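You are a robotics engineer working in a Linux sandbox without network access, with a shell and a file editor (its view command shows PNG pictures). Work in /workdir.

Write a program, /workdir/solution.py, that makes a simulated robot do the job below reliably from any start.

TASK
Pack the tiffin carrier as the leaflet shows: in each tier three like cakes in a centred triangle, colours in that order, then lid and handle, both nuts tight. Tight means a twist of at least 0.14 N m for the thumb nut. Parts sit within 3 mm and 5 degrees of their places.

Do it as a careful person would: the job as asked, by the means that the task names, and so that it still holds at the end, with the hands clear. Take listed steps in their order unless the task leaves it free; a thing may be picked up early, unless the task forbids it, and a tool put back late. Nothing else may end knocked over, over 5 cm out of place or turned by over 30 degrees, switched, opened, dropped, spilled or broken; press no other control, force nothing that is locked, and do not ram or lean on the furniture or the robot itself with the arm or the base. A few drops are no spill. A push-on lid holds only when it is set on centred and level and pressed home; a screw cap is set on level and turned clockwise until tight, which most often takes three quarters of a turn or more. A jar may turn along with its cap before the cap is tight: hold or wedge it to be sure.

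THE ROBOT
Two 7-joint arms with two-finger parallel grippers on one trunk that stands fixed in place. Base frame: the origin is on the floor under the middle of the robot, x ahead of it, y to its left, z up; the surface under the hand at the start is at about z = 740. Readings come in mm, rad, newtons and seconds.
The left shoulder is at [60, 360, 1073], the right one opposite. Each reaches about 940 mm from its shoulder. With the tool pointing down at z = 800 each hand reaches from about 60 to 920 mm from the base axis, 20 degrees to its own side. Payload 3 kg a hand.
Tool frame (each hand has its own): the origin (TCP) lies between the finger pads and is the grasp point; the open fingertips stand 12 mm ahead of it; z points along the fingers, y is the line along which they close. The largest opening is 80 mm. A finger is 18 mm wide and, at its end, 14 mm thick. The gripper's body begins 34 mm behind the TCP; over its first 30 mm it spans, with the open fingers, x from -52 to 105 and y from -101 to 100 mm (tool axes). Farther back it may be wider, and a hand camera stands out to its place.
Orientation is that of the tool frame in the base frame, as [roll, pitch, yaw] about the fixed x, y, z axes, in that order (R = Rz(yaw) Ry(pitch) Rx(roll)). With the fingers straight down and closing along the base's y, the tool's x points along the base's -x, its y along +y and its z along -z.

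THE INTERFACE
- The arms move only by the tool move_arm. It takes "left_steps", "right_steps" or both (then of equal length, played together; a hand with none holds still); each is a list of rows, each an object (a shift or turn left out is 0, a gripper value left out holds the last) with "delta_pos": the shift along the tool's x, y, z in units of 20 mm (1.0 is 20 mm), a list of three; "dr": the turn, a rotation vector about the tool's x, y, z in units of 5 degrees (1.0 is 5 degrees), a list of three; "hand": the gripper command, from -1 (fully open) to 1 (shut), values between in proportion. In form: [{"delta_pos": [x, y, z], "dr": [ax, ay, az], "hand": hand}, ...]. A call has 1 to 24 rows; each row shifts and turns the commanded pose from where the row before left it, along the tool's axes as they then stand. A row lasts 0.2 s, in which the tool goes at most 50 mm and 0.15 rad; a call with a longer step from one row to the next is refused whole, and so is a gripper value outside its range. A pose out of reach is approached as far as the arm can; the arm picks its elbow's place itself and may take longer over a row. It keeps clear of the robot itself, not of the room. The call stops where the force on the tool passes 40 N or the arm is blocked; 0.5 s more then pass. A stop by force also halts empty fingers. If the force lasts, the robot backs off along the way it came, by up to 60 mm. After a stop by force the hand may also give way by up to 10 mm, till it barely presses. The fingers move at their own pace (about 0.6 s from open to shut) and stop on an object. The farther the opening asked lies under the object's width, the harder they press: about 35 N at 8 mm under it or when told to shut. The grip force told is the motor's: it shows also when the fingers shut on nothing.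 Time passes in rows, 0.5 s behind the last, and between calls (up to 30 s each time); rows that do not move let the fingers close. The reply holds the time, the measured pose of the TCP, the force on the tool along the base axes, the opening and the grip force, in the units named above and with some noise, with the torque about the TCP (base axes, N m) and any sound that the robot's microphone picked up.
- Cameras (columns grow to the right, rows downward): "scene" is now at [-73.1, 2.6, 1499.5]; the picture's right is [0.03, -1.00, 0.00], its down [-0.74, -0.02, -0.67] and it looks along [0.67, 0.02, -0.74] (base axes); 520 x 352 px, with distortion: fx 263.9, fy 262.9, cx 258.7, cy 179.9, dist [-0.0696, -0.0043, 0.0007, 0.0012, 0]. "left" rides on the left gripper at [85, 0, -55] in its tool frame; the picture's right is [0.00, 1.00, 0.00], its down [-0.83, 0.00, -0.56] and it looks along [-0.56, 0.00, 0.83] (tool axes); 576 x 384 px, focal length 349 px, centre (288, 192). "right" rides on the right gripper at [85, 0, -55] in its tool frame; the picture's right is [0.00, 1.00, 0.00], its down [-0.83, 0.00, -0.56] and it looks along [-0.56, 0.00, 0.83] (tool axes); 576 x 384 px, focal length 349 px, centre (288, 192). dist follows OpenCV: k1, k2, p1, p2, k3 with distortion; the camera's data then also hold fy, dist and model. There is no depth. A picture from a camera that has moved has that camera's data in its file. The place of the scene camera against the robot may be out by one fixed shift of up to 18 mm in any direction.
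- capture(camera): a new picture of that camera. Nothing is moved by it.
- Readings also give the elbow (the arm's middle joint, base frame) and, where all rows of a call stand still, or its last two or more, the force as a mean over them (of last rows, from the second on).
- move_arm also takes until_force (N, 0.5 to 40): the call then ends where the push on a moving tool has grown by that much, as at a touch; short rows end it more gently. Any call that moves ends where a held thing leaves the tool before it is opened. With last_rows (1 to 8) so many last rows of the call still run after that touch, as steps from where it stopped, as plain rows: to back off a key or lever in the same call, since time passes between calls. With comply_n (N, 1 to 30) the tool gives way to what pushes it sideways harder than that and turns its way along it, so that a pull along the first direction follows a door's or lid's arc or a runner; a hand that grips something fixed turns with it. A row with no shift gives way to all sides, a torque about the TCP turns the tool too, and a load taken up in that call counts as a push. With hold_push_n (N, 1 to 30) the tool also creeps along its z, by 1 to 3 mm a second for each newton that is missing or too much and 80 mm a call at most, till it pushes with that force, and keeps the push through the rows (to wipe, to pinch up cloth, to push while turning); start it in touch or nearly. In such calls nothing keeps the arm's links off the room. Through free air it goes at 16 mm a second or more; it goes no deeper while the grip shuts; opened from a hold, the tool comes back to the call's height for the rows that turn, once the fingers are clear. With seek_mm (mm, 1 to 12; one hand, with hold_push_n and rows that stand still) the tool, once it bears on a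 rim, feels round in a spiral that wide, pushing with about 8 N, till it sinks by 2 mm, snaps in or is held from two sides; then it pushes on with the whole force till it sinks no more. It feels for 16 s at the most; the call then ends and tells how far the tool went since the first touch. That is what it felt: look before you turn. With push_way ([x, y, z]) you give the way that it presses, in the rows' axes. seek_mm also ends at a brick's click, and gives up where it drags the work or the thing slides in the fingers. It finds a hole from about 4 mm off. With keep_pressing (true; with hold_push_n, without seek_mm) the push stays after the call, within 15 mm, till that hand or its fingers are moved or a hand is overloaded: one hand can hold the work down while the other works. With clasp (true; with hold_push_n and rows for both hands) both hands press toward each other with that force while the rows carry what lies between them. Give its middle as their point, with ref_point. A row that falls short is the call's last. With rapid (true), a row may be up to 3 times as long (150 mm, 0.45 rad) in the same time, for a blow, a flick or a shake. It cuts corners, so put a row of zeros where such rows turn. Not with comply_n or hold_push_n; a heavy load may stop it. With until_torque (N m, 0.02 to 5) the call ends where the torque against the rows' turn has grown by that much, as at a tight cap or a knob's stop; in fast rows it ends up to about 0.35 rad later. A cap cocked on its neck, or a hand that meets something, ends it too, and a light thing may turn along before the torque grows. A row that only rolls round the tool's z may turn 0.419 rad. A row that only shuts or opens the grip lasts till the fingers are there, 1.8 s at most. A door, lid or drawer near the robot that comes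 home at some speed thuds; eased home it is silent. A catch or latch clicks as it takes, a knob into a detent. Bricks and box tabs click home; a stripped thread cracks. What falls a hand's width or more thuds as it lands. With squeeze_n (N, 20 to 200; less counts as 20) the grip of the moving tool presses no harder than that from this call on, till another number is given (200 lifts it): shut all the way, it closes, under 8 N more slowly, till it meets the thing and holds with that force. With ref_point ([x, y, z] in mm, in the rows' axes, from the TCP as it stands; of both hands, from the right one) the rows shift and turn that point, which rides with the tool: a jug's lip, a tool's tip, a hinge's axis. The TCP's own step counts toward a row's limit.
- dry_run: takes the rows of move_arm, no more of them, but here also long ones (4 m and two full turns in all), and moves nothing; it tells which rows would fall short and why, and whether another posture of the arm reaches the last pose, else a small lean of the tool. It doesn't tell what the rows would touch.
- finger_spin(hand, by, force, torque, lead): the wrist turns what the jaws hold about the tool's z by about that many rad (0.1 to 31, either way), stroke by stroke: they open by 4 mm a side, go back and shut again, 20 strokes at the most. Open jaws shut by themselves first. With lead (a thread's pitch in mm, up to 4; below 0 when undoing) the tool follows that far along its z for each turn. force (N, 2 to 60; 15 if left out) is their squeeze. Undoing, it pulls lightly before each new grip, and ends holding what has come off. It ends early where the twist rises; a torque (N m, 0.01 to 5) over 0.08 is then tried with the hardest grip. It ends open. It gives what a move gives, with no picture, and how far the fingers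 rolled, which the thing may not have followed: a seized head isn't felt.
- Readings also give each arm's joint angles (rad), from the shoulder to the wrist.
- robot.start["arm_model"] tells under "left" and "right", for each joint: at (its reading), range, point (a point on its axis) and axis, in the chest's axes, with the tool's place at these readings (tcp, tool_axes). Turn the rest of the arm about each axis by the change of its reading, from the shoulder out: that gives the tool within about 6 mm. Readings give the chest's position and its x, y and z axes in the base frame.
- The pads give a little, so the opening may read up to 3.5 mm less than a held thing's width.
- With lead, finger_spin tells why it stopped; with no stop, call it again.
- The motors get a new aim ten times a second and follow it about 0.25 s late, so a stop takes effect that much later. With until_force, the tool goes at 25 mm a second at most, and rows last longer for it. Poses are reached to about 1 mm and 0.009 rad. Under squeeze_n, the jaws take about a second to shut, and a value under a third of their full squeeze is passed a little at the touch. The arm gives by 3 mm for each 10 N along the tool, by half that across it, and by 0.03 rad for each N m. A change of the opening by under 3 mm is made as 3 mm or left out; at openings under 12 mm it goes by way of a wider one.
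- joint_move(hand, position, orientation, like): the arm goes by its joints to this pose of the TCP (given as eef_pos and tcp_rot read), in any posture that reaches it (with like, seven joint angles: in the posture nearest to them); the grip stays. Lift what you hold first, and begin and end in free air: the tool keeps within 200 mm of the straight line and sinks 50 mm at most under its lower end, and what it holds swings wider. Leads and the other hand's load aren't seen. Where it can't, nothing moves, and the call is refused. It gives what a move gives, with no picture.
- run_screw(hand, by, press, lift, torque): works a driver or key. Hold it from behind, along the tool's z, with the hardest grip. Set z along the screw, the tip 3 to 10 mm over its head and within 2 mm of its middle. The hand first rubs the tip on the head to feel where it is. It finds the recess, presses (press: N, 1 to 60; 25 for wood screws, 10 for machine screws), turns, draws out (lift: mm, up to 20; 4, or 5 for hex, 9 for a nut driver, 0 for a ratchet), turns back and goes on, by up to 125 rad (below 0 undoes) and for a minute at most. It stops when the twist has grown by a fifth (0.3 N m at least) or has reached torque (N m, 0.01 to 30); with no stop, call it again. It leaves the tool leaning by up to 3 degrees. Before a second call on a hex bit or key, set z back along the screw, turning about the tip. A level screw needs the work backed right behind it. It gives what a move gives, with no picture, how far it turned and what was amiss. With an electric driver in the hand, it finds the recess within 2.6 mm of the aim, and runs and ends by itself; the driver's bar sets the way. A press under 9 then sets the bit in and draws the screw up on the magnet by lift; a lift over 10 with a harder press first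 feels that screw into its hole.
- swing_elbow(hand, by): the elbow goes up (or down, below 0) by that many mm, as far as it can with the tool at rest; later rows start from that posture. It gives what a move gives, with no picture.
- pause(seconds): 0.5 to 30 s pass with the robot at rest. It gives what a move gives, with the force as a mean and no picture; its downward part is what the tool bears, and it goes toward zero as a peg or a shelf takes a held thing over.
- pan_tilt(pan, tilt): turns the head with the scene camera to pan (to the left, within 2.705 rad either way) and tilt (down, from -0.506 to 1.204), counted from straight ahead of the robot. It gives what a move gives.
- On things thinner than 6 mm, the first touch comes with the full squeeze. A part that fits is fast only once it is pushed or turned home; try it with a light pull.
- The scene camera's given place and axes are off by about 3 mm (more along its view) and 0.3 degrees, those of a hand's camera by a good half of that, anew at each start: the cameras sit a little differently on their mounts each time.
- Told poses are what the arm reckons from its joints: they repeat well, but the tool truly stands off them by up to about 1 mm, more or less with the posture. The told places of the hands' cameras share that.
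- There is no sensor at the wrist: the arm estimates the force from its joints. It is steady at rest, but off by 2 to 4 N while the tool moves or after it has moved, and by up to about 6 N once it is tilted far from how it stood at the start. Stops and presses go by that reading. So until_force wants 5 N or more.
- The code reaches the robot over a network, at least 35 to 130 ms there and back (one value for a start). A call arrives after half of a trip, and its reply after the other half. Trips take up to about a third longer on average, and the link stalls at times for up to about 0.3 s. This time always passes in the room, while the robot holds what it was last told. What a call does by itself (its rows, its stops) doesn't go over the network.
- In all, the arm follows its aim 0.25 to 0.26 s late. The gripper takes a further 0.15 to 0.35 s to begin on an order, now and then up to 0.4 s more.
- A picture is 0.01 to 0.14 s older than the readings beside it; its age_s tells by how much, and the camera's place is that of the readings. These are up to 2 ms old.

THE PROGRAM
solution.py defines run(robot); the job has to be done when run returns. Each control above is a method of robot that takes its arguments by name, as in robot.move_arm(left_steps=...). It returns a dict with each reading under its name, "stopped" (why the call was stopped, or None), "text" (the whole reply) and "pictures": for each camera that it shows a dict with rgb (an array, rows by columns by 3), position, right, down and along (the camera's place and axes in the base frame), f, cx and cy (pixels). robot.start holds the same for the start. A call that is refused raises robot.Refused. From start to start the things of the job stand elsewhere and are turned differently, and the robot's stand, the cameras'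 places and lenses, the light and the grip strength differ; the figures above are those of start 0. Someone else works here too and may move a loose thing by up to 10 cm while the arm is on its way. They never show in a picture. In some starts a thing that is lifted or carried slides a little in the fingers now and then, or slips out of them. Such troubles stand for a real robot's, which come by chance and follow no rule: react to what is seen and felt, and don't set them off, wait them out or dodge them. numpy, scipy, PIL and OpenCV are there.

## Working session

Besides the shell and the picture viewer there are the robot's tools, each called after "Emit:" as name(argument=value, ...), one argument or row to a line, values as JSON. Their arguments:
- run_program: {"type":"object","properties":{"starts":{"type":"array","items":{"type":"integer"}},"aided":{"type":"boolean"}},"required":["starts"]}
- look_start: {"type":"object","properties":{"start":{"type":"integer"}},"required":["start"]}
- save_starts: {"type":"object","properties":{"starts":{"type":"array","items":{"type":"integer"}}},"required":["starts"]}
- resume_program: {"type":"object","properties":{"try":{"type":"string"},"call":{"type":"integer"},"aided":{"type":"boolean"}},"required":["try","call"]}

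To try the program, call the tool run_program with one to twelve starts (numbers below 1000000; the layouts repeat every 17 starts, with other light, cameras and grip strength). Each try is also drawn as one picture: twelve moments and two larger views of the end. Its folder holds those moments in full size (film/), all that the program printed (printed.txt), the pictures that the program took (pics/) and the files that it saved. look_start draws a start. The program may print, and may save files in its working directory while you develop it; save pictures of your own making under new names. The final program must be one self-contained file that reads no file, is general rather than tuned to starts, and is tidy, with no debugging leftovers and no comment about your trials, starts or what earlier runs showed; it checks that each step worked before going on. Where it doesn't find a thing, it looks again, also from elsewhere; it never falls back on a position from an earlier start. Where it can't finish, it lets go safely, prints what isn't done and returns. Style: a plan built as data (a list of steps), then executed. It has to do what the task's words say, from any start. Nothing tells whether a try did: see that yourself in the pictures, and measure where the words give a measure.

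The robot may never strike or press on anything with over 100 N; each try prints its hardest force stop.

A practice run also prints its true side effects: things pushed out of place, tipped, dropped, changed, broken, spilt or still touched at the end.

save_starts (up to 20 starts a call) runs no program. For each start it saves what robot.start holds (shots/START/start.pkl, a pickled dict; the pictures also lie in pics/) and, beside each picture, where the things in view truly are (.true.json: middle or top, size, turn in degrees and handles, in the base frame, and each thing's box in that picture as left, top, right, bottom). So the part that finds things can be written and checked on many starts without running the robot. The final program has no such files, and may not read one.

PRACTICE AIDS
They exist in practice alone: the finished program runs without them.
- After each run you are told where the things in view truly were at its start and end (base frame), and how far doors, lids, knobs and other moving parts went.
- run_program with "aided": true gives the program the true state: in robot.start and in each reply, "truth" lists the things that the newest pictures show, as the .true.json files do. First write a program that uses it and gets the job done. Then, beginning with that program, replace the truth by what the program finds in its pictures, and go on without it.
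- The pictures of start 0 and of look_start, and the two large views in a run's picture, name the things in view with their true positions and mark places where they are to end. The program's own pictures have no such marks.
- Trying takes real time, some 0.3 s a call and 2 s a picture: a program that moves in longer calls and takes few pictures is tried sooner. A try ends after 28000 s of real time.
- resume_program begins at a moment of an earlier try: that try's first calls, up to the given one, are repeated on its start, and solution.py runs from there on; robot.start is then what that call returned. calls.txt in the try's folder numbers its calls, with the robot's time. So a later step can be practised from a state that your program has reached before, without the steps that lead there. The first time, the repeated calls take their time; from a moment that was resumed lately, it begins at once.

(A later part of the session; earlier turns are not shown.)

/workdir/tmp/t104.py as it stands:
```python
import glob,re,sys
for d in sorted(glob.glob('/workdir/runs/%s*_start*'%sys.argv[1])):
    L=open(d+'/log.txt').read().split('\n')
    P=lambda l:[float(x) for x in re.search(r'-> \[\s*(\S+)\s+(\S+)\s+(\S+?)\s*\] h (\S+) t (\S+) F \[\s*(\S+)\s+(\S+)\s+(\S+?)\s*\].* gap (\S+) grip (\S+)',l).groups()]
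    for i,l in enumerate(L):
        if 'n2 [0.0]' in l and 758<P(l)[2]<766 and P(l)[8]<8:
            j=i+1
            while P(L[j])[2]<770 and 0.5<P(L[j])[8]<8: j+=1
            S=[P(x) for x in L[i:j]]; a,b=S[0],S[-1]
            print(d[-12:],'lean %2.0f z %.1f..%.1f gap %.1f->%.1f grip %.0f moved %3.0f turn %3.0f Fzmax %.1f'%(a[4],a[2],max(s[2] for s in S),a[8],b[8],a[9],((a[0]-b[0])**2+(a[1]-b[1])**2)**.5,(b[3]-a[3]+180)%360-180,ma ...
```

```bash
cd /workdir; for s in 309 311; do echo == $s; grep -n -i "passed its limit\|40 N" runs/087_start$s/log.txt | cut -c1-400; grep -n "TROUBLE" runs/087_start$s/notes.txt | cut -c1-300; done; cat dev/rec.py
```

```text
== 309
115:[38] 341.1 r move_arm n6  {'until_force': 6} -> [681.6  70.  762.9] h -268.7 t 14.3 F [2.8 0.5 1.7] M [-0.1   0.18  0.06] gap 23.9 grip 0.5 stopped in row 5 (right hand): the force on the tool passed its limit at 40 N (the readings are from after the <right joints allow a turn about the tool's z of: [3.491, -2.967]> <stops so far: 1, the hardest at 40 N>
116:[38] 342.6 r move_arm n2 [0.0]  -> [681.5  69.7 762.7] h -268.6 t 14.2 F [ 1.6 -0.5  1.6] M [-0.16  0.14  0.01] gap 3.1 grip 40.6  <right joints allow a turn about the tool's z of: [3.491, -2.967]> <stops so far: 1, the hardest at 40 N>
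117:[38] 343.6 r move_arm n2   -> [681.6  69.7 762.7] h -268.7 t 14.2 F [ 1.7 -0.8  1.7] M [-0.14  0.16  0.02] gap 3.1 grip 41.6  <right joints allow a turn about the tool's z of: [3.491, -2.967]> <stops so far: 1, the hardest at 40 N>
118:[38] 345.2 r move_arm n5   -> [674.7  60.5 763.1] h -259.9 t 14.2 F [ 2.2 -0.4  2.6] M [0.08 0.22 0.  ] gap 3.1 grip 41.5  <right joints allow a turn about the tool's z of: [3.665, -2.793]> <stops so far: 1, the hardest at 40 N>
119:[38] 347.0 r move_arm n5   -> [669.4  50.8 762.7] h -250.5 t 14.1 F [-0.6  0.1  0.7] M [ 0.01  0.13 -0.02] gap 2.9 grip 40.3  <right joints allow a turn about the tool's z of: [3.84, -2.618]> <stops so far: 1, the hardest at 40 N>
120:[38] 348.4 r move_arm n4   -> [665.6  41.4 762.7] h -242.0 t 14.0 F [0.4 0.4 2.2] M [-0.04  0.03 -0.02] gap 2.9 grip 41.1  <right joints allow a turn about the tool's z of: [4.014, -2.443]> <stops so far: 1, the hardest at 40 N>
121:[38] 350.1 r move_arm n5   -> [662.5  33.5 762.8] h -232.8 t 14.1 F [ 0.9 -0.6  2.7] M [-0.07  0.05  0.  ] gap 2.9 grip 41.2  <right joints allow a turn about the tool's z of: [4.014, -2.269]> <stops so far: 1, the hardest at 40 N>
122:[38] 351.5 r move_arm n4   -> [660.9  26.7 762.6] h -224.1 t 14.0 F [0.  1.8 2.5] M [-0.14  0.01  0.06] gap 2.9 grip 40.9  <right joints allow a turn about the tool's z of: [4.189, -2.094]> <stops so far: 1, the hardest at 40 N>
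123:[38] 352.9 r move_arm n2 [24.0]  -> [660.9  26.8 762.8] h -224.1 t 14.0 F [1.  0.7 1.5] M [-0.04  0.23  0.07] gap 23.9 grip 0.1  <right joints allow a turn about the tool's z of: [4.189, -2.094]> <stops so far: 1, the hardest at 40 N>
124:[38] 354.6 r move_arm n5   -> [661.   26.  807.4] h -224.1 t 14.0 F [ 2.1 -1.3  0.4] M [ 0.15  0.28 -0.13] gap 23.9 grip 0.1  <right joints allow a turn about the tool's z of: [4.189, -2.269]> <stops so far: 1, the hardest at 40 N>
125:[38] 355.9 r move_arm n3   -> [661.   25.9 884.4] h -224.1 t 14.0 F [ 0.8 -0.9  1.9] M [0.19 0.16 0.06] gap 23.9 grip 0.0  <right joints allow a turn about the tool's z of: [4.014, -2.269]> <stops so far: 1, the hardest at 40 N>
126:[38] 360.7 r move_arm n21   -> [ 452.2 -522.  1109.2] h 0.3 t 0.4 F [-0.1  0.2 -1.4] M [-0.09  0.17 -0.12] gap 23.9 grip 0.0  <right joints allow a turn about the tool's z of: [2.094, -4.189]> <stops so far: 1, the hardest at 40 N>
127:[38] 361.7 r move_arm n2   -> [ 450.1 -519.3 1110.1] h -0.1 t 0.3 F [-0.3 -0.4 -0.3] M [ 0.    0.05 -0.12] gap 23.9 grip 0.1  <right joints allow a turn about the tool's z of: [2.094, -4.189]> <stops so far: 1, the hardest at 40 N>
128:[38] 366.7 r joint_move n0  {'hand': 'right', 'position': [450.1, -519.3, 1110.1], 'orientation': [-3.138, 0.004, 3.14], 'like': [0.0, -0.25, 0.0, 2.2, 0.0, 1.2, 0.0]} -> [ 450.4 -519.3 1110.3] h -0.0 t 0.4 F [-0.1 -0.7  1.8] M [ 0.14  0.01 -0.06] gap 23.9 grip 0.0  <stops so far: 1, the hardest at 40 N>
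129:[38] 371.1 r move_arm n18   -> [656.6  69.5 955.4] h 4.0 t 9.6 F [ 1.   0.  -0.3] M [-0.03  0.23 -0.08] gap 23.9 grip 0.1  <right joints allow a turn about the tool's z of: [1.571, -4.538]> <stops so far: 1, the hardest at 40 N>
130:[38] 372.9 r move_arm n2 [80.0]  -> [656.6  69.4 955.5] h 4.0 t 9.6 F [ 1.2  0.2 -0.3] M [-0.04  0.25 -0.07] gap 80.1 grip 0.0  <right joints allow a turn about the tool's z of: [1.571, -4.538]> <stops so far: 1, the hardest at 40 N>
131:[39] 378.2 r move_arm n18   -> [ 449.4 -520.  1109.6] h -0.2 t 0.3 F [-0.6  0.9  0.5] M [-0.01 -0.03 -0.01] gap 80.1 grip 0.0  <right joints allow a turn about the tool's z of: [2.618, -4.189]> <stops so far: 1, the hardest at 40 N>
132:[39] 380.2 l move_arm n6   -> [ 566.   604.6 1016.7] h 25.7 t 10.3 F [-1.3  1.   1.4] M [-0.08 -0.06  0.17] gap 80.1 grip 0.1  <left joints allow a turn about the tool's z of: [3.665, -2.094]> <stops so far: 1, the hardest at 40 N>
133:[40] 383.5 l move_arm n9   -> [614.1 309.1 928.7] h 24.2 t 26.0 F [0.3 0.7 2.3] M [0.23 0.09 0.19] gap 80.1 grip 0.1  <left joints allow a turn about the tool's z of: [4.712, -1.745]> <stops so far: 1, the hardest at 40 N>
134:[41] 387.8 l move_arm n15   -> [600.9 303.6 818.3] h -50.0 t 0.2 F [-0.5 -1.4  0.2] M [ 0.38  0.1  -0.11] gap 80.1 grip 0.1  <left joints allow a turn about the tool's z of: [3.491, -3.491]> <stops so far: 1, the hardest at 40 N>
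135:[41] 389.2 l move_arm n2 [56.0]  -> [602.  303.7 818.4] h -49.9 t 0.2 F [-1.4 -1.3  0. ] M [ 0.36 -0.15 -0.16] gap 55.9 grip 0.1  <left joints allow a turn about the tool's z of: [3.491, -3.491]> <stops so far: 1, the hardest at 40 N>
136:[42] 390.9 l move_arm n4   -> [600.5 303.  796. ] h -49.9 t 0.2 F [-0.3 -1.5  2.3] M [ 0.21 -0.11  0.16] gap 55.9 grip 0.0  <left joints allow a turn about the tool's z of: [3.665, -3.491]> <stops so far: 1, the hardest at 40 N>
137:[42] 393.7 l move_arm n11  {'until_force': 8} -> [600.2 303.  769.3] h -50.3 t 0.2 F [-1.8 -1.2  2. ] M [ 0.09 -0.21  0.09] gap 55.9 grip 0.1  <left joints allow a turn about the tool's z of: [3.665, -3.491]> <stops so far: 1, the hardest at 40 N>
138:[42] 395.9 l move_arm n2 [0.0]  -> [600.1 303.  769.4] h -50.3 t 0.3 F [-1.9 -1.   1.9] M [ 0.02 -0.26  0.04] gap 34.6 grip 40.7  <left joints allow a turn about the tool's z of: [3.665, -3.491]> <stops so far: 1, the hardest at 40 N>
139:[42] 397.3 l move_arm n4   -> [600.2 303.  794.1] h -50.3 t 0.2 F [-0.3 -0.8  0.4] M [ 0.06 -0.05  0.09] gap 34.6 grip 40.3  <left joints allow a turn about the tool's z of: [3.665, -3.491]> <stops so far: 1, the hardest at 40 N>
140:[42] 398.6 l move_arm n3   -> [600.2 303.2 826.5] h -50.2 t 0.2 F [-0.1 -1.1 -0.3] M [ 0.23  0.07 -0.21] gap 34.6 grip 40.9  <left joints allow a turn about the tool's z of: [3.491, -3.491]> <stops so far: 1, the hardest at 40 N>
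141:[42] 402.4 l move_arm n15   -> [639.6 639.  826.2] h -0.4 t 0.3 F [ 0.3 -2.2 -1.5] M [0.27 0.03 0.09] gap 34.6 grip 40.5  <left joints allow a turn about the tool's z of: [3.665, -2.967]> <stops so far: 1, the hardest at 40 N>
142:[42] 403.6 l move_arm n3   -> [640.8 639.2 794.4] h -0.1 t 0.4 F [-0.4 -1.1 -0.5] M [ 0.26 -0.08  0.01] gap 34.6 grip 40.6  <left joints allow a turn about the tool's z of: [3.84, -2.967]> <stops so far: 1, the hardest at 40 N>
143:[42] 405.3 l move_arm n5  {'until_force': 10} -> [638.9 639.2 777. ] h -0.1 t 0.5 F [ 0.1 -1.3  1.8] M [0.27 0.17 0.06] gap 34.6 grip 40.8  <left joints allow a turn about the tool's z of: [3.84, -2.967]> <stops so far: 1, the hardest at 40 N>
144:[42] 406.3 l move_arm n2   -> [639.9 639.5 777.8] h -0.6 t 0.2 F [ 0.8 -1.   1.9] M [0.26 0.01 0.01] gap 34.6 grip 41.2  <left joints allow a turn about the tool's z of: [3.84, -2.967]> <stops so far: 1, the hardest at 40 N>
145:[42] 407.3 l move_arm n2   -> [640.2 639.6 776.9] h -0.2 t 0.7 F [ 0.4 -1.   0.7] M [ 0.21  0.09 -0.08] gap 34.6 grip 40.3  <left joints allow a turn about the tool's z of: [3.84, -2.967]> <stops so far: 1, the hardest at 40 N>
146:[42] 409.8 l move_arm n12  {'until_force': 6} -> [640.6 639.5 769.4] h -0.2 t 0.4 F [-0.5 -1.1  1.3] M [ 0.22 -0.08 -0.03] gap 34.6 grip 40.5 stopped in row 9 (left hand): the force on the tool changed by as much as was asked; the commanded pose now li <left joints allow a turn about the tool's z of: [3.84, -2.967]> <stops so far: 1, the hardest at 40 N>
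147:[42] 411.0 l move_arm n2 [52.0]  -> [640.6 639.5 769.3] h -0.2 t 0.4 F [-0.6 -1.1  1.4] M [ 0.28 -0.07 -0.04] gap 51.7 grip 0.1  <left joints allow a turn about the tool's z of: [3.84, -2.967]> <stops so far: 1, the hardest at 40 N>
148:[42] 412.6 l move_arm n5   -> [640.3 639.2 814.3] h -0.2 t 0.4 F [ 0.1 -0.4 -0.2] M [0.21 0.05 0.13] gap 51.7 grip 0.1  <left joints allow a turn about the tool's z of: [3.665, -2.967]> <stops so far: 1, the hardest at 40 N>
149:[42] 415.8 l move_arm n11   -> [ 558.7  308.6 1017.1] h -5.7 t 10.2 F [-0.3 -0.4  2.4] M [ 0.08  0.05 -0.02] gap 51.7 grip 0.0  <left joints allow a turn about the tool's z of: [3.665, -1.92]> <stops so far: 1, the hardest at 40 N>
150:[42] 417.3 l move_arm n2 [80.0]  -> [ 558.8  308.8 1017. ] h -5.7 t 10.2 F [-0.4  0.   2.3] M [0.1  0.01 0.02] gap 79.8 grip 0.0  <left joints allow a turn about the tool's z of: [3.665, -1.92]> <stops so far: 1, the hardest at 40 N>
151:[43] 420.6 l move_arm n10   -> [843.4 147.7 883.6] h 16.7 t 14.0 F [-0.4 -0.4  1.5] M [ 0.17 -0.37  0.02] gap 79.8 grip 0.0  <left joints allow a turn about the tool's z of: [4.538, -1.396]> <stops so far: 1, the hardest at 40 N>
152:[43] 421.8 l move_arm n2   -> [844.2 149.9 855. ] h 17.1 t 14.3 F [-1.1 -0.4 -0.3] M [ 0.   -0.26  0.11] gap 79.8 grip 0.1  <left joints allow a turn about the tool's z of: [4.538, -1.396]> <stops so far: 1, the hardest at 40 N>
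153:[44] 423.7 l move_arm n3   -> [844.8 150.3 914.7] h 17.1 t 14.2 F [-1.3 -1.1 -0.6] M [ 0.03 -0.22 -0.06] gap 79.8 grip 0.0  <left joints allow a turn about the tool's z of: [4.538, -1.396]> <stops so far: 1, the hardest at 40 N>
154:[44] 426.5 l move_arm n11   -> [795.7 171.1 913.3] h -38.7 t 1.1 F [ 0.1 -0.6  0.1] M [ 0.18 -0.02  0.04] gap 79.8 grip 0.1  <left joints allow a turn about the tool's z of: [3.491, -2.443]> <stops so far: 1, the hardest at 40 N>
155:[44] 429.4 l move_arm n11   -> [785.9 180.3 914.1] h -94.0 t 16.9 F [-1.1 -1.3  1.4] M [-0.04 -0.27  0.04] gap 79.8 grip 0.2  <left joints allow a turn about the tool's z of: [2.618, -3.316]> <stops so far: 1, the hardest at 40 N>
156:[44] 432.2 l move_arm n11   -> [883.6 164.5 914.3] h -149.8 t 32.3 F [-0.3 -1.5 -0.3] M [-0.04 -0.18  0.09] gap 79.8 grip 0.0  <left joints allow a turn about the tool's z of: [1.745, -4.014]> <stops so far: 1, the hardest at 40 N>
157:[44] 434.9 l move_arm n10   -> [894.1 169.2 914.3] h -200.0 t 45.6 F [-3.3  1.1 -1.1] M [-0.14 -0.5  -0.04] gap 79.8 grip 0.1  <left joints allow a turn about the tool's z of: [1.047, -6.109]> <stops so far: 1, the hardest at 40 N>
158:[44] 436.4 l move_arm n4   -> [895.4 168.3 807. ] h -200.2 t 46.1 F [-3.9  1.6  0.7] M [-0.13 -0.26  0.14] gap 79.8 grip 0.0  <left joints allow a turn about the tool's z of: [1.047, -6.283]> <stops so far: 1, the hardest at 40 N>
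159:[44] 437.8 l move_arm n2 [44.0]  -> [895.4 168.3 807.1] h -200.2 t 46.1 F [-4.   1.5  0.8] M [-0.12 -0.25  0.14] gap 43.7 grip 0.0  <left joints allow a turn about the tool's z of: [1.047, -6.283]> <stops so far: 1, the hardest at 40 N>
160:[45] 439.4 l move_arm n4   -> [894.7 169.  786.6] h -200.2 t 46.1 F [-3.9  0.3  0.6] M [-0.17 -0.35  0.23] gap 43.7 grip 0.0  <left joints allow a turn about the tool's z of: [1.047, -6.283]> <stops so far: 1, the hardest at 40 N>
161:[45] 442.3 l move_arm n11  {'until_force': 8} -> [894.4 169.3 757.6] h -199.7 t 46.0 F [-3.1  1.5  0.3] M [-0.17 -0.3   0.01] gap 43.7 grip 0.0  <left joints allow a turn about the tool's z of: [1.047, -6.283]> <stops so far: 1, the hardest at 40 N>
162:[45] 443.7 l move_arm n2 [0.0]  -> [894.4 169.3 757.7] h -199.6 t 46.0 F [-3.   1.4  0.3] M [-0.17 -0.31  0.03] gap 25.2 grip 42.0  <left joints allow a turn about the tool's z of: [1.047, -6.283]> <stops so far: 1, the hardest at 40 N>
163:[45] 445.2 l move_arm n4   -> [895.1 169.8 782.5] h -199.6 t 46.0 F [-2.8  1.5 -3.7] M [-0.4  -0.5  -0.09] gap 25.2 grip 41.0  <left joints allow a turn about the tool's z of: [1.047, -6.283]> <stops so far: 1, the hardest at 40 N>
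164:[45] 447.6 l move_arm n8   -> [894.6 168.5 950. ] h -199.7 t 46.0 F [-4.5 -0.4 -1.8] M [-0.12 -0.57  0.24] gap 25.2 grip 41.1  <left joints allow a turn about the tool's z of: [1.047, -6.109]> <stops so far: 1, the hardest at 40 N>
165:[45] 450.2 l move_arm n10   -> [828.4 205.3 949.9] h -135.9 t 46.2 F [-1.4 -4.7 -1.1] M [ 0.06 -0.37 -0.02] gap 25.2 grip 40.7  <left joints allow a turn about the tool's z of: [2.269, -3.491]> <stops so far: 1, the hardest at 40 N>
166:[45] 452.9 l move_arm n10   -> [731.5 245.4 949.9] h -72.8 t 46.1 F [ 2.6 -3.4  1.4] M [-0.03  0.04  0.01] gap 25.2 grip 40.9  <left joints allow a turn about the tool's z of: [2.967, -2.967]> <stops so far: 1, the hardest at 40 N>
167:[45] 455.5 l move_arm n10   -> [641.5 283.5 949.1] h -9.0 t 45.8 F [ 0.7 -0.8  3.5] M [ 0.13 -0.26 -0.09] gap 25.2 grip 41.1  <left joints allow a turn about the tool's z of: [4.014, -2.269]> <stops so far: 1, the hardest at 40 N>
168:[45] 457.8 l move_arm n8   -> [644.  302.8 949.8] h 40.8 t 46.1 F [0.1 1.2 1.9] M [ 0.14 -0.15  0.25] gap 25.2 grip 40.6  <left joints allow a turn about the tool's z of: [5.061, -1.571]> <stops so far: 1, the hardest at 40 N>
169:[45] 460.0 l move_arm n8   -> [644.  303.  782.7] h 40.0 t 45.8 F [-0.8  2.2  3.4] M [ 0.08 -0.16  0.27] gap 25.2 grip 41.0  <left joints allow a turn about the tool's z of: [4.712, -1.745]> <stops so far: 1, the hardest at 40 N>
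170:[45] 461.6 l move_arm n5  {'until_force': 10} -> [644.6 303.5 765.8] h 40.6 t 46.1 F [-1.3  1.2  1.5] M [-0.05 -0.08  0.27] gap 25.2 grip 40.5  <left joints allow a turn about the tool's z of: [4.712, -1.745]> <stops so far: 1, the hardest at 40 N>
171:[45] 462.7 l move_arm n2   -> [643.9 303.2 765.8] h 40.5 t 45.8 F [-2.8  2.   2.1] M [ 0.05 -0.2   0.45] gap 25.2 grip 41.1  <left joints allow a turn about the tool's z of: [4.712, -1.745]> <stops so far: 1, the hardest at 40 N>
172:[45] 465.0 l move_arm n12  {'until_force': 6} -> [643.9 303.1 758. ] h 40.5 t 46.1 F [-0.9  1.6  3. ] M [0.   0.04 0.25] gap 25.2 grip 41.1 stopped in row 8 (left hand): the force on the tool changed by as much as was asked; the commanded pose now li <left joints allow a turn about the tool's z of: [4.712, -1.745]> <stops so far: 1, the hardest at 40 N>
173:[45] 466.4 l move_arm n2 [33.0]  -> [643.9 303.1 758. ] h 40.6 t 46.1 F [-0.8  1.5  2.7] M [-0.02  0.03  0.25] gap 33.3 grip 0.0  <left joints allow a turn about the tool's z of: [4.712, -1.745]> <stops so far: 1, the hardest at 40 N>
174:[45] 468.1 l move_arm n5   -> [643.4 302.9 802.6] h 40.6 t 46.1 F [-0.9  3.1  1.4] M [-0.04 -0.05  0.44] gap 33.3 grip 0.0  <left joints allow a turn about the tool's z of: [4.712, -1.745]> <stops so far: 1, the hardest at 40 N>
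175:[45] 487.9 l move_arm n2   -> [643.4 303.1 809.3] h 40.6 t 46.1 F [0.4 0.6 2.1] M [-0.04  0.13  0.28] gap 33.3 grip 0.1  <left joints allow a turn about the tool's z of: [4.887, -1.745]> <stops so far: 1, the hardest at 40 N>
176:[45] 490.8 l move_arm n11   -> [ 498.6  376.9 1017.7] h 2.1 t 9.9 F [0.9 0.3 2. ] M [0.11 0.01 0.08] gap 33.3 grip 0.0  <left joints allow a turn about the tool's z of: [3.665, -2.094]> <stops so far: 1, the hardest at 40 N>
< truncated lines 65-1446 >
...<left joints allow a turn about the tool's z of: [5.76, -0.524]> <stops so far: 1, the hardest at 40 N>
691:[171] 1778.4 l finger_spin n0  {'hand': 'left', 'by': 1.9896753472735358, 'lead': 1.0, 'torque': 0.2} -> [564.9 111.6 930.7] h -50.6 t 0.1 F [ 0.1  0.4 -1.5] M [-0.02  0.27 -0.05] gap 40.6 grip 0.1  <stops so far: 1, the hardest at 40 N> <fingers rolled: 1.99> <strokes: 2>
692:[171] 1782.5 l move_arm n17   -> [564.2 112.1 930.8] h 63.4 t 0.0 F [-0.6  1.4 -1.3] M [-0.18  0.15  0.  ] gap 40.6 grip 0.0  <left joints allow a turn about the tool's z of: [5.76, -0.524]> <stops so far: 1, the hardest at 40 N>
693:[171] 1791.3 l finger_spin n0  {'hand': 'left', 'by': 1.9896753472735358, 'lead': 1.0, 'torque': 0.2} -> [564.1 113.2 930.4] h -50.7 t 0.0 F [-0.9  0.3 -1. ] M [-0.02  0.08  0.02] gap 41.1 grip 0.0  <stops so far: 1, the hardest at 40 N> <fingers rolled: 1.99> <strokes: 2>
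694:[171] 1795.3 l move_arm n17   -> [564.5 111.6 930.9] h 63.1 t 0.1 F [-0.5  2.7 -1.4] M [-0.28  0.24  0.04] gap 41.1 grip 0.1  <left joints allow a turn about the tool's z of: [5.76, -0.524]> <stops so far: 1, the hardest at 40 N>
695:[171] 1804.1 l finger_spin n0  {'hand': 'left', 'by': 1.9896753472735358, 'lead': 1.0, 'torque': 0.2} -> [563.9 113.2 930.5] h -50.8 t 0.1 F [-0.9  0.3 -0.7] M [ 0.02  0.11 -0.06] gap 41.1 grip 0.1  <stops so far: 1, the hardest at 40 N> <fingers rolled: 1.99> <strokes: 2>
696:[171] 1808.1 l move_arm n17   -> [564.4 110.6 930.6] h 63.2 t 0.3 F [-0.2  0.7 -1.6] M [0.04 0.22 0.05] gap 41.1 grip 0.1  <left joints allow a turn about the tool's z of: [5.76, -0.524]> <stops so far: 1, the hardest at 40 N>
697:[171] 1816.6 l finger_spin n0  {'hand': 'left', 'by': 1.9896753472735358, 'lead': 1.0, 'torque': 0.2} -> [563.8 113.1 930.3] h -50.9 t 0.2 F [ 0.3  1.2 -1.1] M [-0.14  0.28  0.05] gap 40.8 grip 0.1  <stops so far: 1, the hardest at 40 N> <fingers rolled: 1.99> <strokes: 2>
698:[171] 1820.6 l move_arm n17   -> [564.8 112.1 930.7] h 63.5 t 0.2 F [ 0.9  0.6 -0.9] M [-0.05  0.34 -0.03] gap 40.8 grip 0.3  <left joints allow a turn about the tool's z of: [5.76, -0.524]> <stops so far: 1, the hardest at 40 N>
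699:[171] 1829.1 l finger_spin n0  {'hand': 'left', 'by': 1.9896753472735358, 'lead': 1.0, 'torque': 0.2} -> [564.7 112.4 930.4] h -50.5 t 0.3 F [-0.1  1.3  0.2] M [-0.13  0.18  0.06] gap 39.1 grip 0.1  <stops so far: 1, the hardest at 40 N> <fingers rolled: 1.99> <strokes: 2>
700:[171] 1833.1 l move_arm n17   -> [564.9 112.4 930.2] h 63.5 t 0.0 F [-0.2 -0.1 -1.7] M [-0.01  0.15 -0.09] gap 39.1 grip 0.1  <left joints allow a turn about the tool's z of: [5.76, -0.524]> <stops so far: 1, the hardest at 40 N>
701:[171] 1841.6 l finger_spin n0  {'hand': 'left', 'by': 1.9896753472735358, 'lead': 1.0, 'torque': 0.2} -> [565.2 111.8 930.1] h -50.8 t 0.2 F [ 0.   1.5 -0.2] M [-0.17  0.22 -0.07] gap 40.0 grip 0.0  <stops so far: 1, the hardest at 40 N> <fingers rolled: 1.99> <strokes: 2>
702:[171] 1845.6 l move_arm n17   -> [564.4 111.6 929.8] h 63.4 t 0.1 F [-1.  -0.4 -0.6] M [ 0.06  0.12 -0.05] gap 40.0 grip 0.1  <left joints allow a turn about the tool's z of: [5.76, -0.524]> <stops so far: 1, the hardest at 40 N>
703:[171] 1854.4 l finger_spin n0  {'hand': 'left', 'by': 1.9896753472735358, 'lead': 1.0, 'torque': 0.2} -> [564.5 112.2 930.4] h -50.7 t 0.2 F [-2.1  0.5 -0.2] M [-0.01  0.02 -0.03] gap 40.6 grip 0.1  <stops so far: 1, the hardest at 40 N> <fingers rolled: 1.99> <strokes: 2>
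704:[171] 1858.4 l move_arm n17   -> [564.5 112.3 928.4] h 63.3 t 0.1 F [-0.1  1.2 -0.5] M [-0.01  0.25  0.05] gap 40.6 grip 0.1  <left joints allow a turn about the tool's z of: [5.76, -0.524]> <stops so far: 1, the hardest at 40 N>
705:[171] 1866.9 l finger_spin n0  {'hand': 'left', 'by': 1.9896753472735358, 'lead': 1.0, 'torque': 0.2} -> [564.8 112.  928.2] h -50.9 t 0.4 F [-1.2  1.7 -0.3] M [-0.23  0.15  0.09] gap 40.9 grip 0.0  <stops so far: 1, the hardest at 40 N> <fingers rolled: 1.99> <strokes: 2>
706:[171] 1870.9 l move_arm n17   -> [564.2 111.5 928.2] h 63.5 t 0.4 F [-1.8  0.  -0.5] M [0.07 0.05 0.07] gap 40.9 grip 0.0  <left joints allow a turn about the tool's z of: [5.76, -0.524]> <stops so far: 1, the hardest at 40 N>
707:[171] 1879.4 l finger_spin n0  {'hand': 'left', 'by': 1.9896753472735358, 'lead': 1.0, 'torque': 0.2} -> [564.4 112.6 927.7] h -50.5 t 0.4 F [-0.6  1.   0. ] M [-0.12  0.12  0.  ] gap 41.1 grip 0.0  <stops so far: 1, the hardest at 40 N> <fingers rolled: 1.99> <strokes: 2>
708:[171] 1883.4 l move_arm n17   -> [564.7 111.2 928.3] h 63.2 t 0.2 F [ 0.3  1.8 -0.9] M [-0.14  0.22 -0.08] gap 41.1 grip 0.1  <left joints allow a turn about the tool's z of: [5.76, -0.524]> <stops so far: 1, the hardest at 40 N>
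709:[171] 1891.9 l finger_spin n0  {'hand': 'left', 'by': 1.9896753472735358, 'lead': 1.0, 'torque': 0.2} -> [564.5 112.2 928. ] h -50.7 t 0.4 F [ 0.   0.5 -1.2] M [ 0.04  0.34 -0.01] gap 40.9 grip 0.1  <stops so far: 1, the hardest at 40 N> <fingers rolled: 1.99> <strokes: 2>
710:[171] 1895.9 l move_arm n17   -> [564.8 112.2 927.8] h 63.2 t 0.2 F [-0.8  1.  -0.7] M [-0.04  0.19  0.01] gap 40.9 grip 0.1  <left joints allow a turn about the tool's z of: [5.76, -0.524]> <stops so far: 1, the hardest at 40 N>
711:[171] 1904.4 l finger_spin n0  {'hand': 'left', 'by': 1.9896753472735358, 'lead': 1.0, 'torque': 0.2} -> [564.9 111.7 927.5] h -50.8 t 0.0 F [-1.   1.1 -0.9] M [-0.07  0.14 -0.1 ] gap 39.1 grip 0.0  <stops so far: 1, the hardest at 40 N> <fingers rolled: 1.99> <strokes: 2>
712:[171] 1908.4 l move_arm n17   -> [565.  111.6 927.4] h 63.3 t 0.2 F [-0.7  0.  -0.3] M [ 0.1   0.18 -0.07] gap 39.1 grip 0.0  <left joints allow a turn about the tool's z of: [5.76, -0.524]> <stops so far: 1, the hardest at 40 N>
713:[171] 1917.2 l finger_spin n0  {'hand': 'left', 'by': 1.9896753472735358, 'lead': 1.0, 'torque': 0.2} -> [564.7 111.9 927.2] h -50.6 t 0.2 F [-0.2  2.1 -1.1] M [-0.14  0.17 -0.02] gap 39.1 grip 0.1  <stops so far: 1, the hardest at 40 N> <fingers rolled: 1.99> <strokes: 2>
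714:[171] 1921.4 l move_arm n17   -> [564.8 112.  927.2] h 63.3 t 0.3 F [-0.3  0.3 -1.7] M [0.01 0.26 0.04] gap 39.1 grip 0.0  <left joints allow a turn about the tool's z of: [5.76, -0.524]> <stops so far: 1, the hardest at 40 N>
715:[171] 1929.8 l finger_spin n0  {'hand': 'left', 'by': 1.9896753472735358, 'lead': 1.0, 'torque': 0.2} -> [565.  111.8 926.9] h -50.6 t 0.1 F [-1.1  1.2 -1.7] M [-0.07  0.09 -0.09] gap 40.6 grip 0.0  <stops so far: 1, the hardest at 40 N> <fingers rolled: 1.99> <strokes: 2>
716:[171] 1933.8 l move_arm n17   -> [564.9 111.6 927.1] h 63.3 t 0.1 F [-1.1  1.  -0.5] M [ 0.03  0.12 -0.06] gap 40.6 grip 0.0  <left joints allow a turn about the tool's z of: [5.76, -0.524]> <stops so far: 1, the hardest at 40 N>
717:[171] 1942.3 l finger_spin n0  {'hand': 'left', 'by': 1.9896753472735358, 'lead': 1.0, 'torque': 0.2} -> [564.7 112.1 926.8] h -50.7 t 0.1 F [-0.6  0.8 -0.3] M [0.02 0.12 0.03] gap 40.9 grip 0.2  <stops so far: 1, the hardest at 40 N> <fingers rolled: 1.99> <strokes: 2>
718:[171] 1946.4 l move_arm n17   -> [565.  111.9 926.4] h 63.1 t 0.3 F [ 0.5  0.4 -0.8] M [ 0.05  0.27 -0.03] gap 40.9 grip 0.0  <left joints allow a turn about the tool's z of: [5.76, -0.524]> <stops so far: 1, the hardest at 40 N>
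719:[171] 1955.1 l finger_spin n0  {'hand': 'left', 'by': 1.9896753472735358, 'lead': 1.0, 'torque': 0.2} -> [564.9 111.6 925.9] h -51.0 t 0.1 F [ 0.6  0.8 -0.3] M [-0.08  0.25  0.  ] gap 41.1 grip 0.1  <stops so far: 1, the hardest at 40 N> <fingers rolled: 1.99> <strokes: 2>
720:[171] 1959.2 l move_arm n17   -> [565.  111.3 926. ] h 63.2 t 0.1 F [-0.9 -0.2 -0.7] M [ 0.18  0.14 -0.06] gap 41.1 grip 0.1  <left joints allow a turn about the tool's z of: [5.76, -0.524]> <stops so far: 1, the hardest at 40 N>
721:[171] 1967.9 l finger_spin n0  {'hand': 'left', 'by': 1.9896753472735358, 'lead': 1.0, 'torque': 0.2} -> [564.9 111.6 925.6] h -50.6 t 0.0 F [ 0.4  0.2 -1. ] M [ 0.07  0.3  -0.11] gap 40.9 grip 0.1  <stops so far: 1, the hardest at 40 N> <fingers rolled: 1.99> <strokes: 2>
722:[171] 1972.0 l move_arm n17   -> [564.9 111.9 925.6] h 63.4 t 0.4 F [-0.6  1.5 -0.5] M [-0.01  0.13 -0.05] gap 40.9 grip 0.1  <left joints allow a turn about the tool's z of: [5.76, -0.524]> <stops so far: 1, the hardest at 40 N>
723:[171] 1981.0 l finger_spin n0  {'hand': 'left', 'by': 1.9896753472735358, 'lead': 1.0, 'torque': 0.2} -> [565.  111.6 925.2] h -50.6 t 0.3 F [-0.7  0.3 -0.1] M [ 0.06  0.23 -0.07] gap 39.3 grip 0.0  <stops so far: 1, the hardest at 40 N> <fingers rolled: 1.99> <strokes: 2>
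724:[171] 1985.1 l move_arm n17   -> [564.8 111.6 925.6] h 63.1 t 0.1 F [ 0.8  0.6 -1.1] M [-0.01  0.46  0.  ] gap 39.3 grip 0.1  <left joints allow a turn about the tool's z of: [5.76, -0.524]> <stops so far: 1, the hardest at 40 N>
725:[171] 2000.8 l finger_spin n0  {'hand': 'left', 'by': 1.9896753472735358, 'lead': 1.0, 'torque': 0.2} -> [564.8 111.8 925.4] h -19.6 t 0.2 F [-1.2  0.6 -0.4] M [ 0.12  0.08 -0.05] gap 39.1 grip 0.1 the twist at the wrist rose to the torque asked for <stops so far: 1, the hardest at 40 N> <fingers rolled: 1.396> <strokes: 3>
726:[171] 2004.0 l move_arm n13   -> [564.8 112.1 925.3] h 62.9 t 0.3 F [-0.4  1.  -2.8] M [0.05 0.22 0.02] gap 39.1 grip 0.0  <left joints allow a turn about the tool's z of: [5.76, -0.524]> <stops so far: 1, the hardest at 40 N>
727:[171] 2017.5 l finger_spin n0  {'hand': 'left', 'by': 1.9896753472735358, 'lead': 1.0, 'torque': 0.2} -> [564.8 112.  925.3] h 46.9 t 0.2 F [-0.5  1.1 -1.9] M [ 0.11  0.19 -0.1 ] gap 41.1 grip 0.1 the twist at the wrist rose to the torque asked for <stops so far: 1, the hardest at 40 N> <fingers rolled: 0.192> <strokes: 2>
728:[171] 2019.2 l move_arm n5   -> [564.4 112.  970.7] h 47.0 t 0.1 F [ 0.1  0.7 -1.2] M [0.07 0.2  0.03] gap 41.1 grip 0.0  <left joints allow a turn about the tool's z of: [5.061, -0.698]> <stops so far: 1, the hardest at 40 N>
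729:[171] 2020.2 l move_arm n2   -> [564.3 112.  985.1] h 46.9 t 0.2 F [-0.8  0.1 -1.6] M [ 0.15  0.08 -0.09] gap 41.1 grip 0.0  <left joints allow a turn about the tool's z of: [4.887, -0.698]> <stops so far: 1, the hardest at 40 N>
730:[171] 2023.8 l move_arm n15   -> [564.3 111.9 985.2] h -50.5 t 0.1 F [ 0.3  1.2 -0.4] M [-0.07  0.3  -0.03] gap 41.1 grip 0.2  <left joints allow a turn about the tool's z of: [3.316, -2.443]> <stops so far: 1, the hardest at 40 N>
731:[171] 2024.9 l move_arm n2   -> [564.9 112.  970.4] h -50.9 t 0.1 F [-0.7  2.4 -0.7] M [-0.1   0.14  0.04] gap 41.1 grip 0.2  <left joints allow a turn about the tool's z of: [3.316, -2.443]> <stops so far: 1, the hardest at 40 N>
732:[172] 2026.1 l move_arm n2   -> [565.1 111.7 986.1] h -50.9 t 0.1 F [ 0.   0.9 -1. ] M [ 0.02  0.3  -0.02] gap 41.1 grip 0.1  <left joints allow a turn about the tool's z of: [3.316, -2.443]> <stops so far: 1, the hardest at 40 N>
733:[172] 2030.1 l move_arm n17   -> [565.4 112.1 986.1] h 63.5 t 0.3 F [-0.7  1.3 -1.7] M [-0.11  0.12 -0.04] gap 41.1 grip 0.1  <left joints allow a turn about the tool's z of: [5.236, -0.524]> <stops so far: 1, the hardest at 40 N>
734:[172] 2031.1 l move_arm n2   -> [563.9 111.3 969.7] h 63.4 t 0.2 F [-0.4  1.5 -0.8] M [-0.14  0.18 -0.05] gap 41.1 grip 0.1  <left joints allow a turn about the tool's z of: [5.236, -0.524]> <stops so far: 1, the hardest at 40 N>
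735:[173] 2032.4 l move_arm n2   -> [564.  111.4 985.5] h 63.4 t 0.2 F [ 0.   0.7 -0.7] M [-0.02  0.27 -0.05] gap 41.1 grip 0.0  <left joints allow a turn about the tool's z of: [5.236, -0.524]> <stops so far: 1, the hardest at 40 N>
736:[173] 2035.6 l move_arm n13   -> [ 451.7  520.4 1110.5] h -0.1 t 0.2 F [-0.2  0.5 -0.2] M [ 0.1   0.19 -0.05] gap 41.1 grip 0.0  <left joints allow a turn about the tool's z of: [4.189, -2.443]> <stops so far: 1, the hardest at 40 N>
9:TROUBLE 123.1 the left arm stopped short: stopped in row 2 (left hand): the force on the tool passed its limit at 40 N (the readings are from after the stop); the commanded pose is now the measured one


# ---- dev recording
import pickle
np.set_printoptions(suppress=True, precision=2, linewidth=170)
SHOTS = []
TAG = ['']
ROOM = []
def _look(self):
    r = self.robot.capture(camera=self.side)
    r['state'] = {k: v for k, v in self.readings.items() if k.startswith(('left_', 'right_', 'time'))}
    r['mount'], r['balance'] = self.mount.copy(), self.balance
    r['things'] = [(t.kind.name, t.pose.copy(), t in ROOM[0].packed, t is self.load) for t in ROOM[0].things] if ROOM else []
    SHOTS.append((TAG[0], self.side, r))
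    return View(r['pictures'][self.side], self.pose, self.gap, self.mount, self.balance)
Arm.look = _look
def save(): pickle.dump(SHOTS, open('shots.pkl', 'wb'))
def say(arm, tag=''):
    p = arm.pose
    print(arm.side[0], tag, place_of(p), 'h %.2f tilt %.2f' % (heading_of(p), tilt_of(p)), 'F', arm.reading('contact_force'), 'M', arm.reading('moment'), 'gap', arm.gap, 'grip', arm.reading('grip_force'), 't', arm.readings['time'], str(arm.readings['stopped'] or '')[:150])
def truth(robot, name=''):
    return [t for t in robot.capture(camera='scene')['truth'] if name in t['name']]
def show_truth(robot, name=''):
    for t in truth(robot, name): print('   ', {k: v for k, v in t.items() if k not in ('box', 'size')})
NOTES = []
def note(*a): NOTES.append(' '.join(map(str, a)))
def _fmt(x, arm):
    if isinstance(x, Thing):
        h = inverse(arm.pose) @ x.pose
        return '%s %s yaw %.1f %s tilt %.1f sup %.2f/%d' % (x.kind.name, x.place, yaw_of(x.pose), 'in hand %s' % place_of(h) if norm(place_of(h)) < 120 else '', tilt_of(x.pose), x.support, x.seen)
    return '%.2f' % x if isinstance(x, float) else str(x)
def LOG(tag, arm, *items):
    note('[%d]' % (len(SHOTS) - 1), '%.0fs' % arm.readings['time'], arm.side[0], tag, 'gap %.1f grip %.1f Fz %.1f' % (arm.gap, arm.reading('grip_force'), arm.reading('contact_force')[2]), '\n        '.join(_fmt(x, arm) for x in items))
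CALLS = []
_call = Arm.call
def _logged(self, control, **a):
    r = _call(self, control, **a)
    rows = a.get(self.side + '_steps', [])
    CALLS.append('[%d] %.1f %s %s n%d %s %s -> %s h %.1f t %.1f F %s M %s gap %.1f grip %.1f %s' % (len(SHOTS) - 1, r['time'], self.side[0], control, len(rows), [round(40 - 40 * x['hand'], 1) for x in rows if 'hand' in x] or '', {k: v for k, v in a.items() if 'steps' not in k} or '', self.place, heading_of(self.pose), tilt_of(self.pose), self.reading('contact_force'), self.reading('moment'), self.gap, self.reading('grip_force'), (r['stopped'] or '')[:110] + ''.join(' <%s: %s>' % (k, str(v)[:150]) for k, v in r.items() if not k.startswith(('left_', 'right_', 'time', 'chest', 'head', 'stopped', 'text', 'pictures', 'truth')))))
    return r
Arm.call = _logged
def save():
    pickle.dump(SHOTS, open('shots.pkl', 'wb')); open('notes.txt', 'w').write('\n'.join(NOTES) + '\n'); open('log.txt', 'w').write('\n'.join(CALLS) + '\n')
```

```bash
cd /workdir; python3 tmp/t110.py 087; python3 tmp/t104.py 087 | cut -c1-200
```

```text
108
red 36 dz mean -0.67 sd 0.54 big [] ex 0.08 sd 0.53  ey 0.11 sd 0.34 slope [0.61 0.49] corr 0.63
    tilt 0 17 ex 0.15 sd 0.43 dz -0.52
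    tilt 7 19 ex 0.02 sd 0.60 dz -0.80
green 36 dz mean -0.46 sd 0.42 big [] ex 0.56 sd 0.57  ey 0.10 sd 0.28 slope [0.53 0.8 ] corr 0.39
    tilt 0 14 ex 0.40 sd 0.28 dz -0.50
    tilt 7 22 ex 0.66 sd 0.67 dz -0.44
yellow 36 dz mean -0.28 sd 0.37 big [] ex 0.48 sd 0.49  ey -0.13 sd 0.34 slope [0.34 0.58] corr 0.26
    tilt 0 29 ex 0.43 sd 0.48 dz -0.27
    tilt 7 7 ex 0.67 sd 0.50 dz -0.35
087_start303 95 green n3 tilt 7 gap 35.3 hold x 2.1 z 22.1 dz -0.2 -0.2  err x 1.9 y 0.2 tot 2.0
087_start311 58 red n2 tilt 0 gap 34.4 hold x -0.5 z 19.1 dz -0.1 -0.2  err x 1.0 y 1.2 tot 1.8
087_start300 72 green n1 tilt 7 gap 34.5 hold x -2.2 z 22.1 dz -0.6 -0.2  err x 1.2 y -0.1 tot 1.8
087_start300 103 yellow n1 tilt 0 gap 34.8 hold x 0.6 z 22.3 dz 0.0 -0.4  err x 1.3 y -0.1 tot 1.5
087_start308 45 red n1 tilt 7 gap 35.3 hold x -2.0 z 19.6 dz -0.2 -0.1  err x 1.0 y 1.0 tot 1.5
087_start301 47 red n1 tilt 7 gap 35.1 hold x 2.0 z 19.7 dz -0.9 -1.1  err x -0.9 y 0.2 tot 1.4
087_start311 113 yellow n1 tilt 7 gap 35.1 hold x 2.0 z 23.5 dz -0.2 -0.4  err x 0.5 y -0.4 tot 1.4
087_start309 114 green n1 tilt 7 gap 35.1 hold x 2.1 z 23.5 dz -0.2 -0.6  err x 1.0 y 0.3 tot 1.4
087_start310 88 green n2 tilt 7 gap 34.5 hold x 2.4 z 22.4 dz -0.5 -0.4  err x 1.1 y 0.4 tot 1.3
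087_start300 109 yellow n2 tilt 0 gap 34.5 hold x 0.1 z 21.6 dz -0.3 -0.4  err x 1.4 y -0.1 tot 1.3
087_start311 78 green n1 tilt 7 gap 34.9 hold x 2.2 z 22.1 dz -0.6 -0.5  err x 1.2 y 0.3 tot 1.2
087_start302 101 yellow n1 tilt 7 gap 35.1 hold x 1.9 z 23.3 dz -0.4 -0.5  err x 1.4 y -0.2 tot 1.2
087_start303 79 green n1 tilt 7 gap 35.3 hold x -2.4 z 23.4 dz 0.2 0.2  err x 1.4 y 0.2 tot 1.2
087_start302 87 green n3 tilt 7 gap 35.4 hold x 1.9 z 23.5 dz -0.6 -0.9  err x -0.9 y 0.4 tot 1.2
087_start304 131 yellow n3 tilt 7 gap 35.0 hold x 2.2 z 22.6 dz 0.1 -0.2  err x 0.9 y 0.4 tot 1.1
087_start308 83 green n2 tilt 0 gap 34.9 hold x -0.4 z 21.8 dz -0.7 -0.4  err x 0.3 y 0.3 tot 1.1
087_start300 lean  0 z 761.5..762.1 gap 4.3->4.3 grip 24 moved  20 turn  -0 Fzmax -0.4 
087_start301 lean 14 z 762.8..762.9 gap 2.9->2.9 grip 26 moved 110 turn  -0 Fzmax 5.5 
087_start302 lean 13 z 761.7..762.1 gap 3.8->2.7 grip 41 moved 178 turn  45 Fzmax 7.8 
087_start303 lean  0 z 761.2..761.2 gap 4.0->4.0 grip 32 moved  43 turn   0 Fzmax 0.0 
087_start304 lean  0 z 761.4..761.7 gap 4.1->4.1 grip 41 moved  70 turn   0 Fzmax 1.6 
087_start305 lean  0 z 761.9..762.1 gap 4.2->4.2 grip 38 moved  24 turn   1 Fzmax 3.1 
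087_start307 lean  0 z 761.4..761.6 gap 4.2->4.2 grip 31 moved  56 turn   0 Fzmax 0.4 
087_start308 lean  0 z 761.4..761.7 gap 4.2->4.2 grip 39 moved  63 turn  -0 Fzmax 2.0 
087_start309 lean  0 z 761.7..762.2 gap 3.9->3.9 grip 41 moved 127 turn  45 Fzmax 1.8 
087_start309 lean  0 z 760.8..760.8 gap 4.2->4.2 grip 41 moved  63 turn   0 Fzmax 1.4 
087_start309 lean 14 z 762.7..763.1 gap 3.1->2.9 grip 41 moved  48 turn  45 Fzmax 2.7 
087_start309 lean 14 z 762.0..762.2 gap 4.4->4.2 grip 41 moved 149 turn -45 Fzmax 5.2 
087_start309 lean  0 z 760.5..760.7 gap 4.2->4.2 grip 41 moved 162 turn   0 Fzmax 2.9 
087_start310 lean  0 z 761.6..762.1 gap 4.2->4.2 grip 43 moved 120 turn   0 Fzmax 2.7 
087_start311 lean 14 z 762.3..762.3 gap 3.8->3.6 grip 44 moved  19 turn  12 Fzmax 3.6 
```

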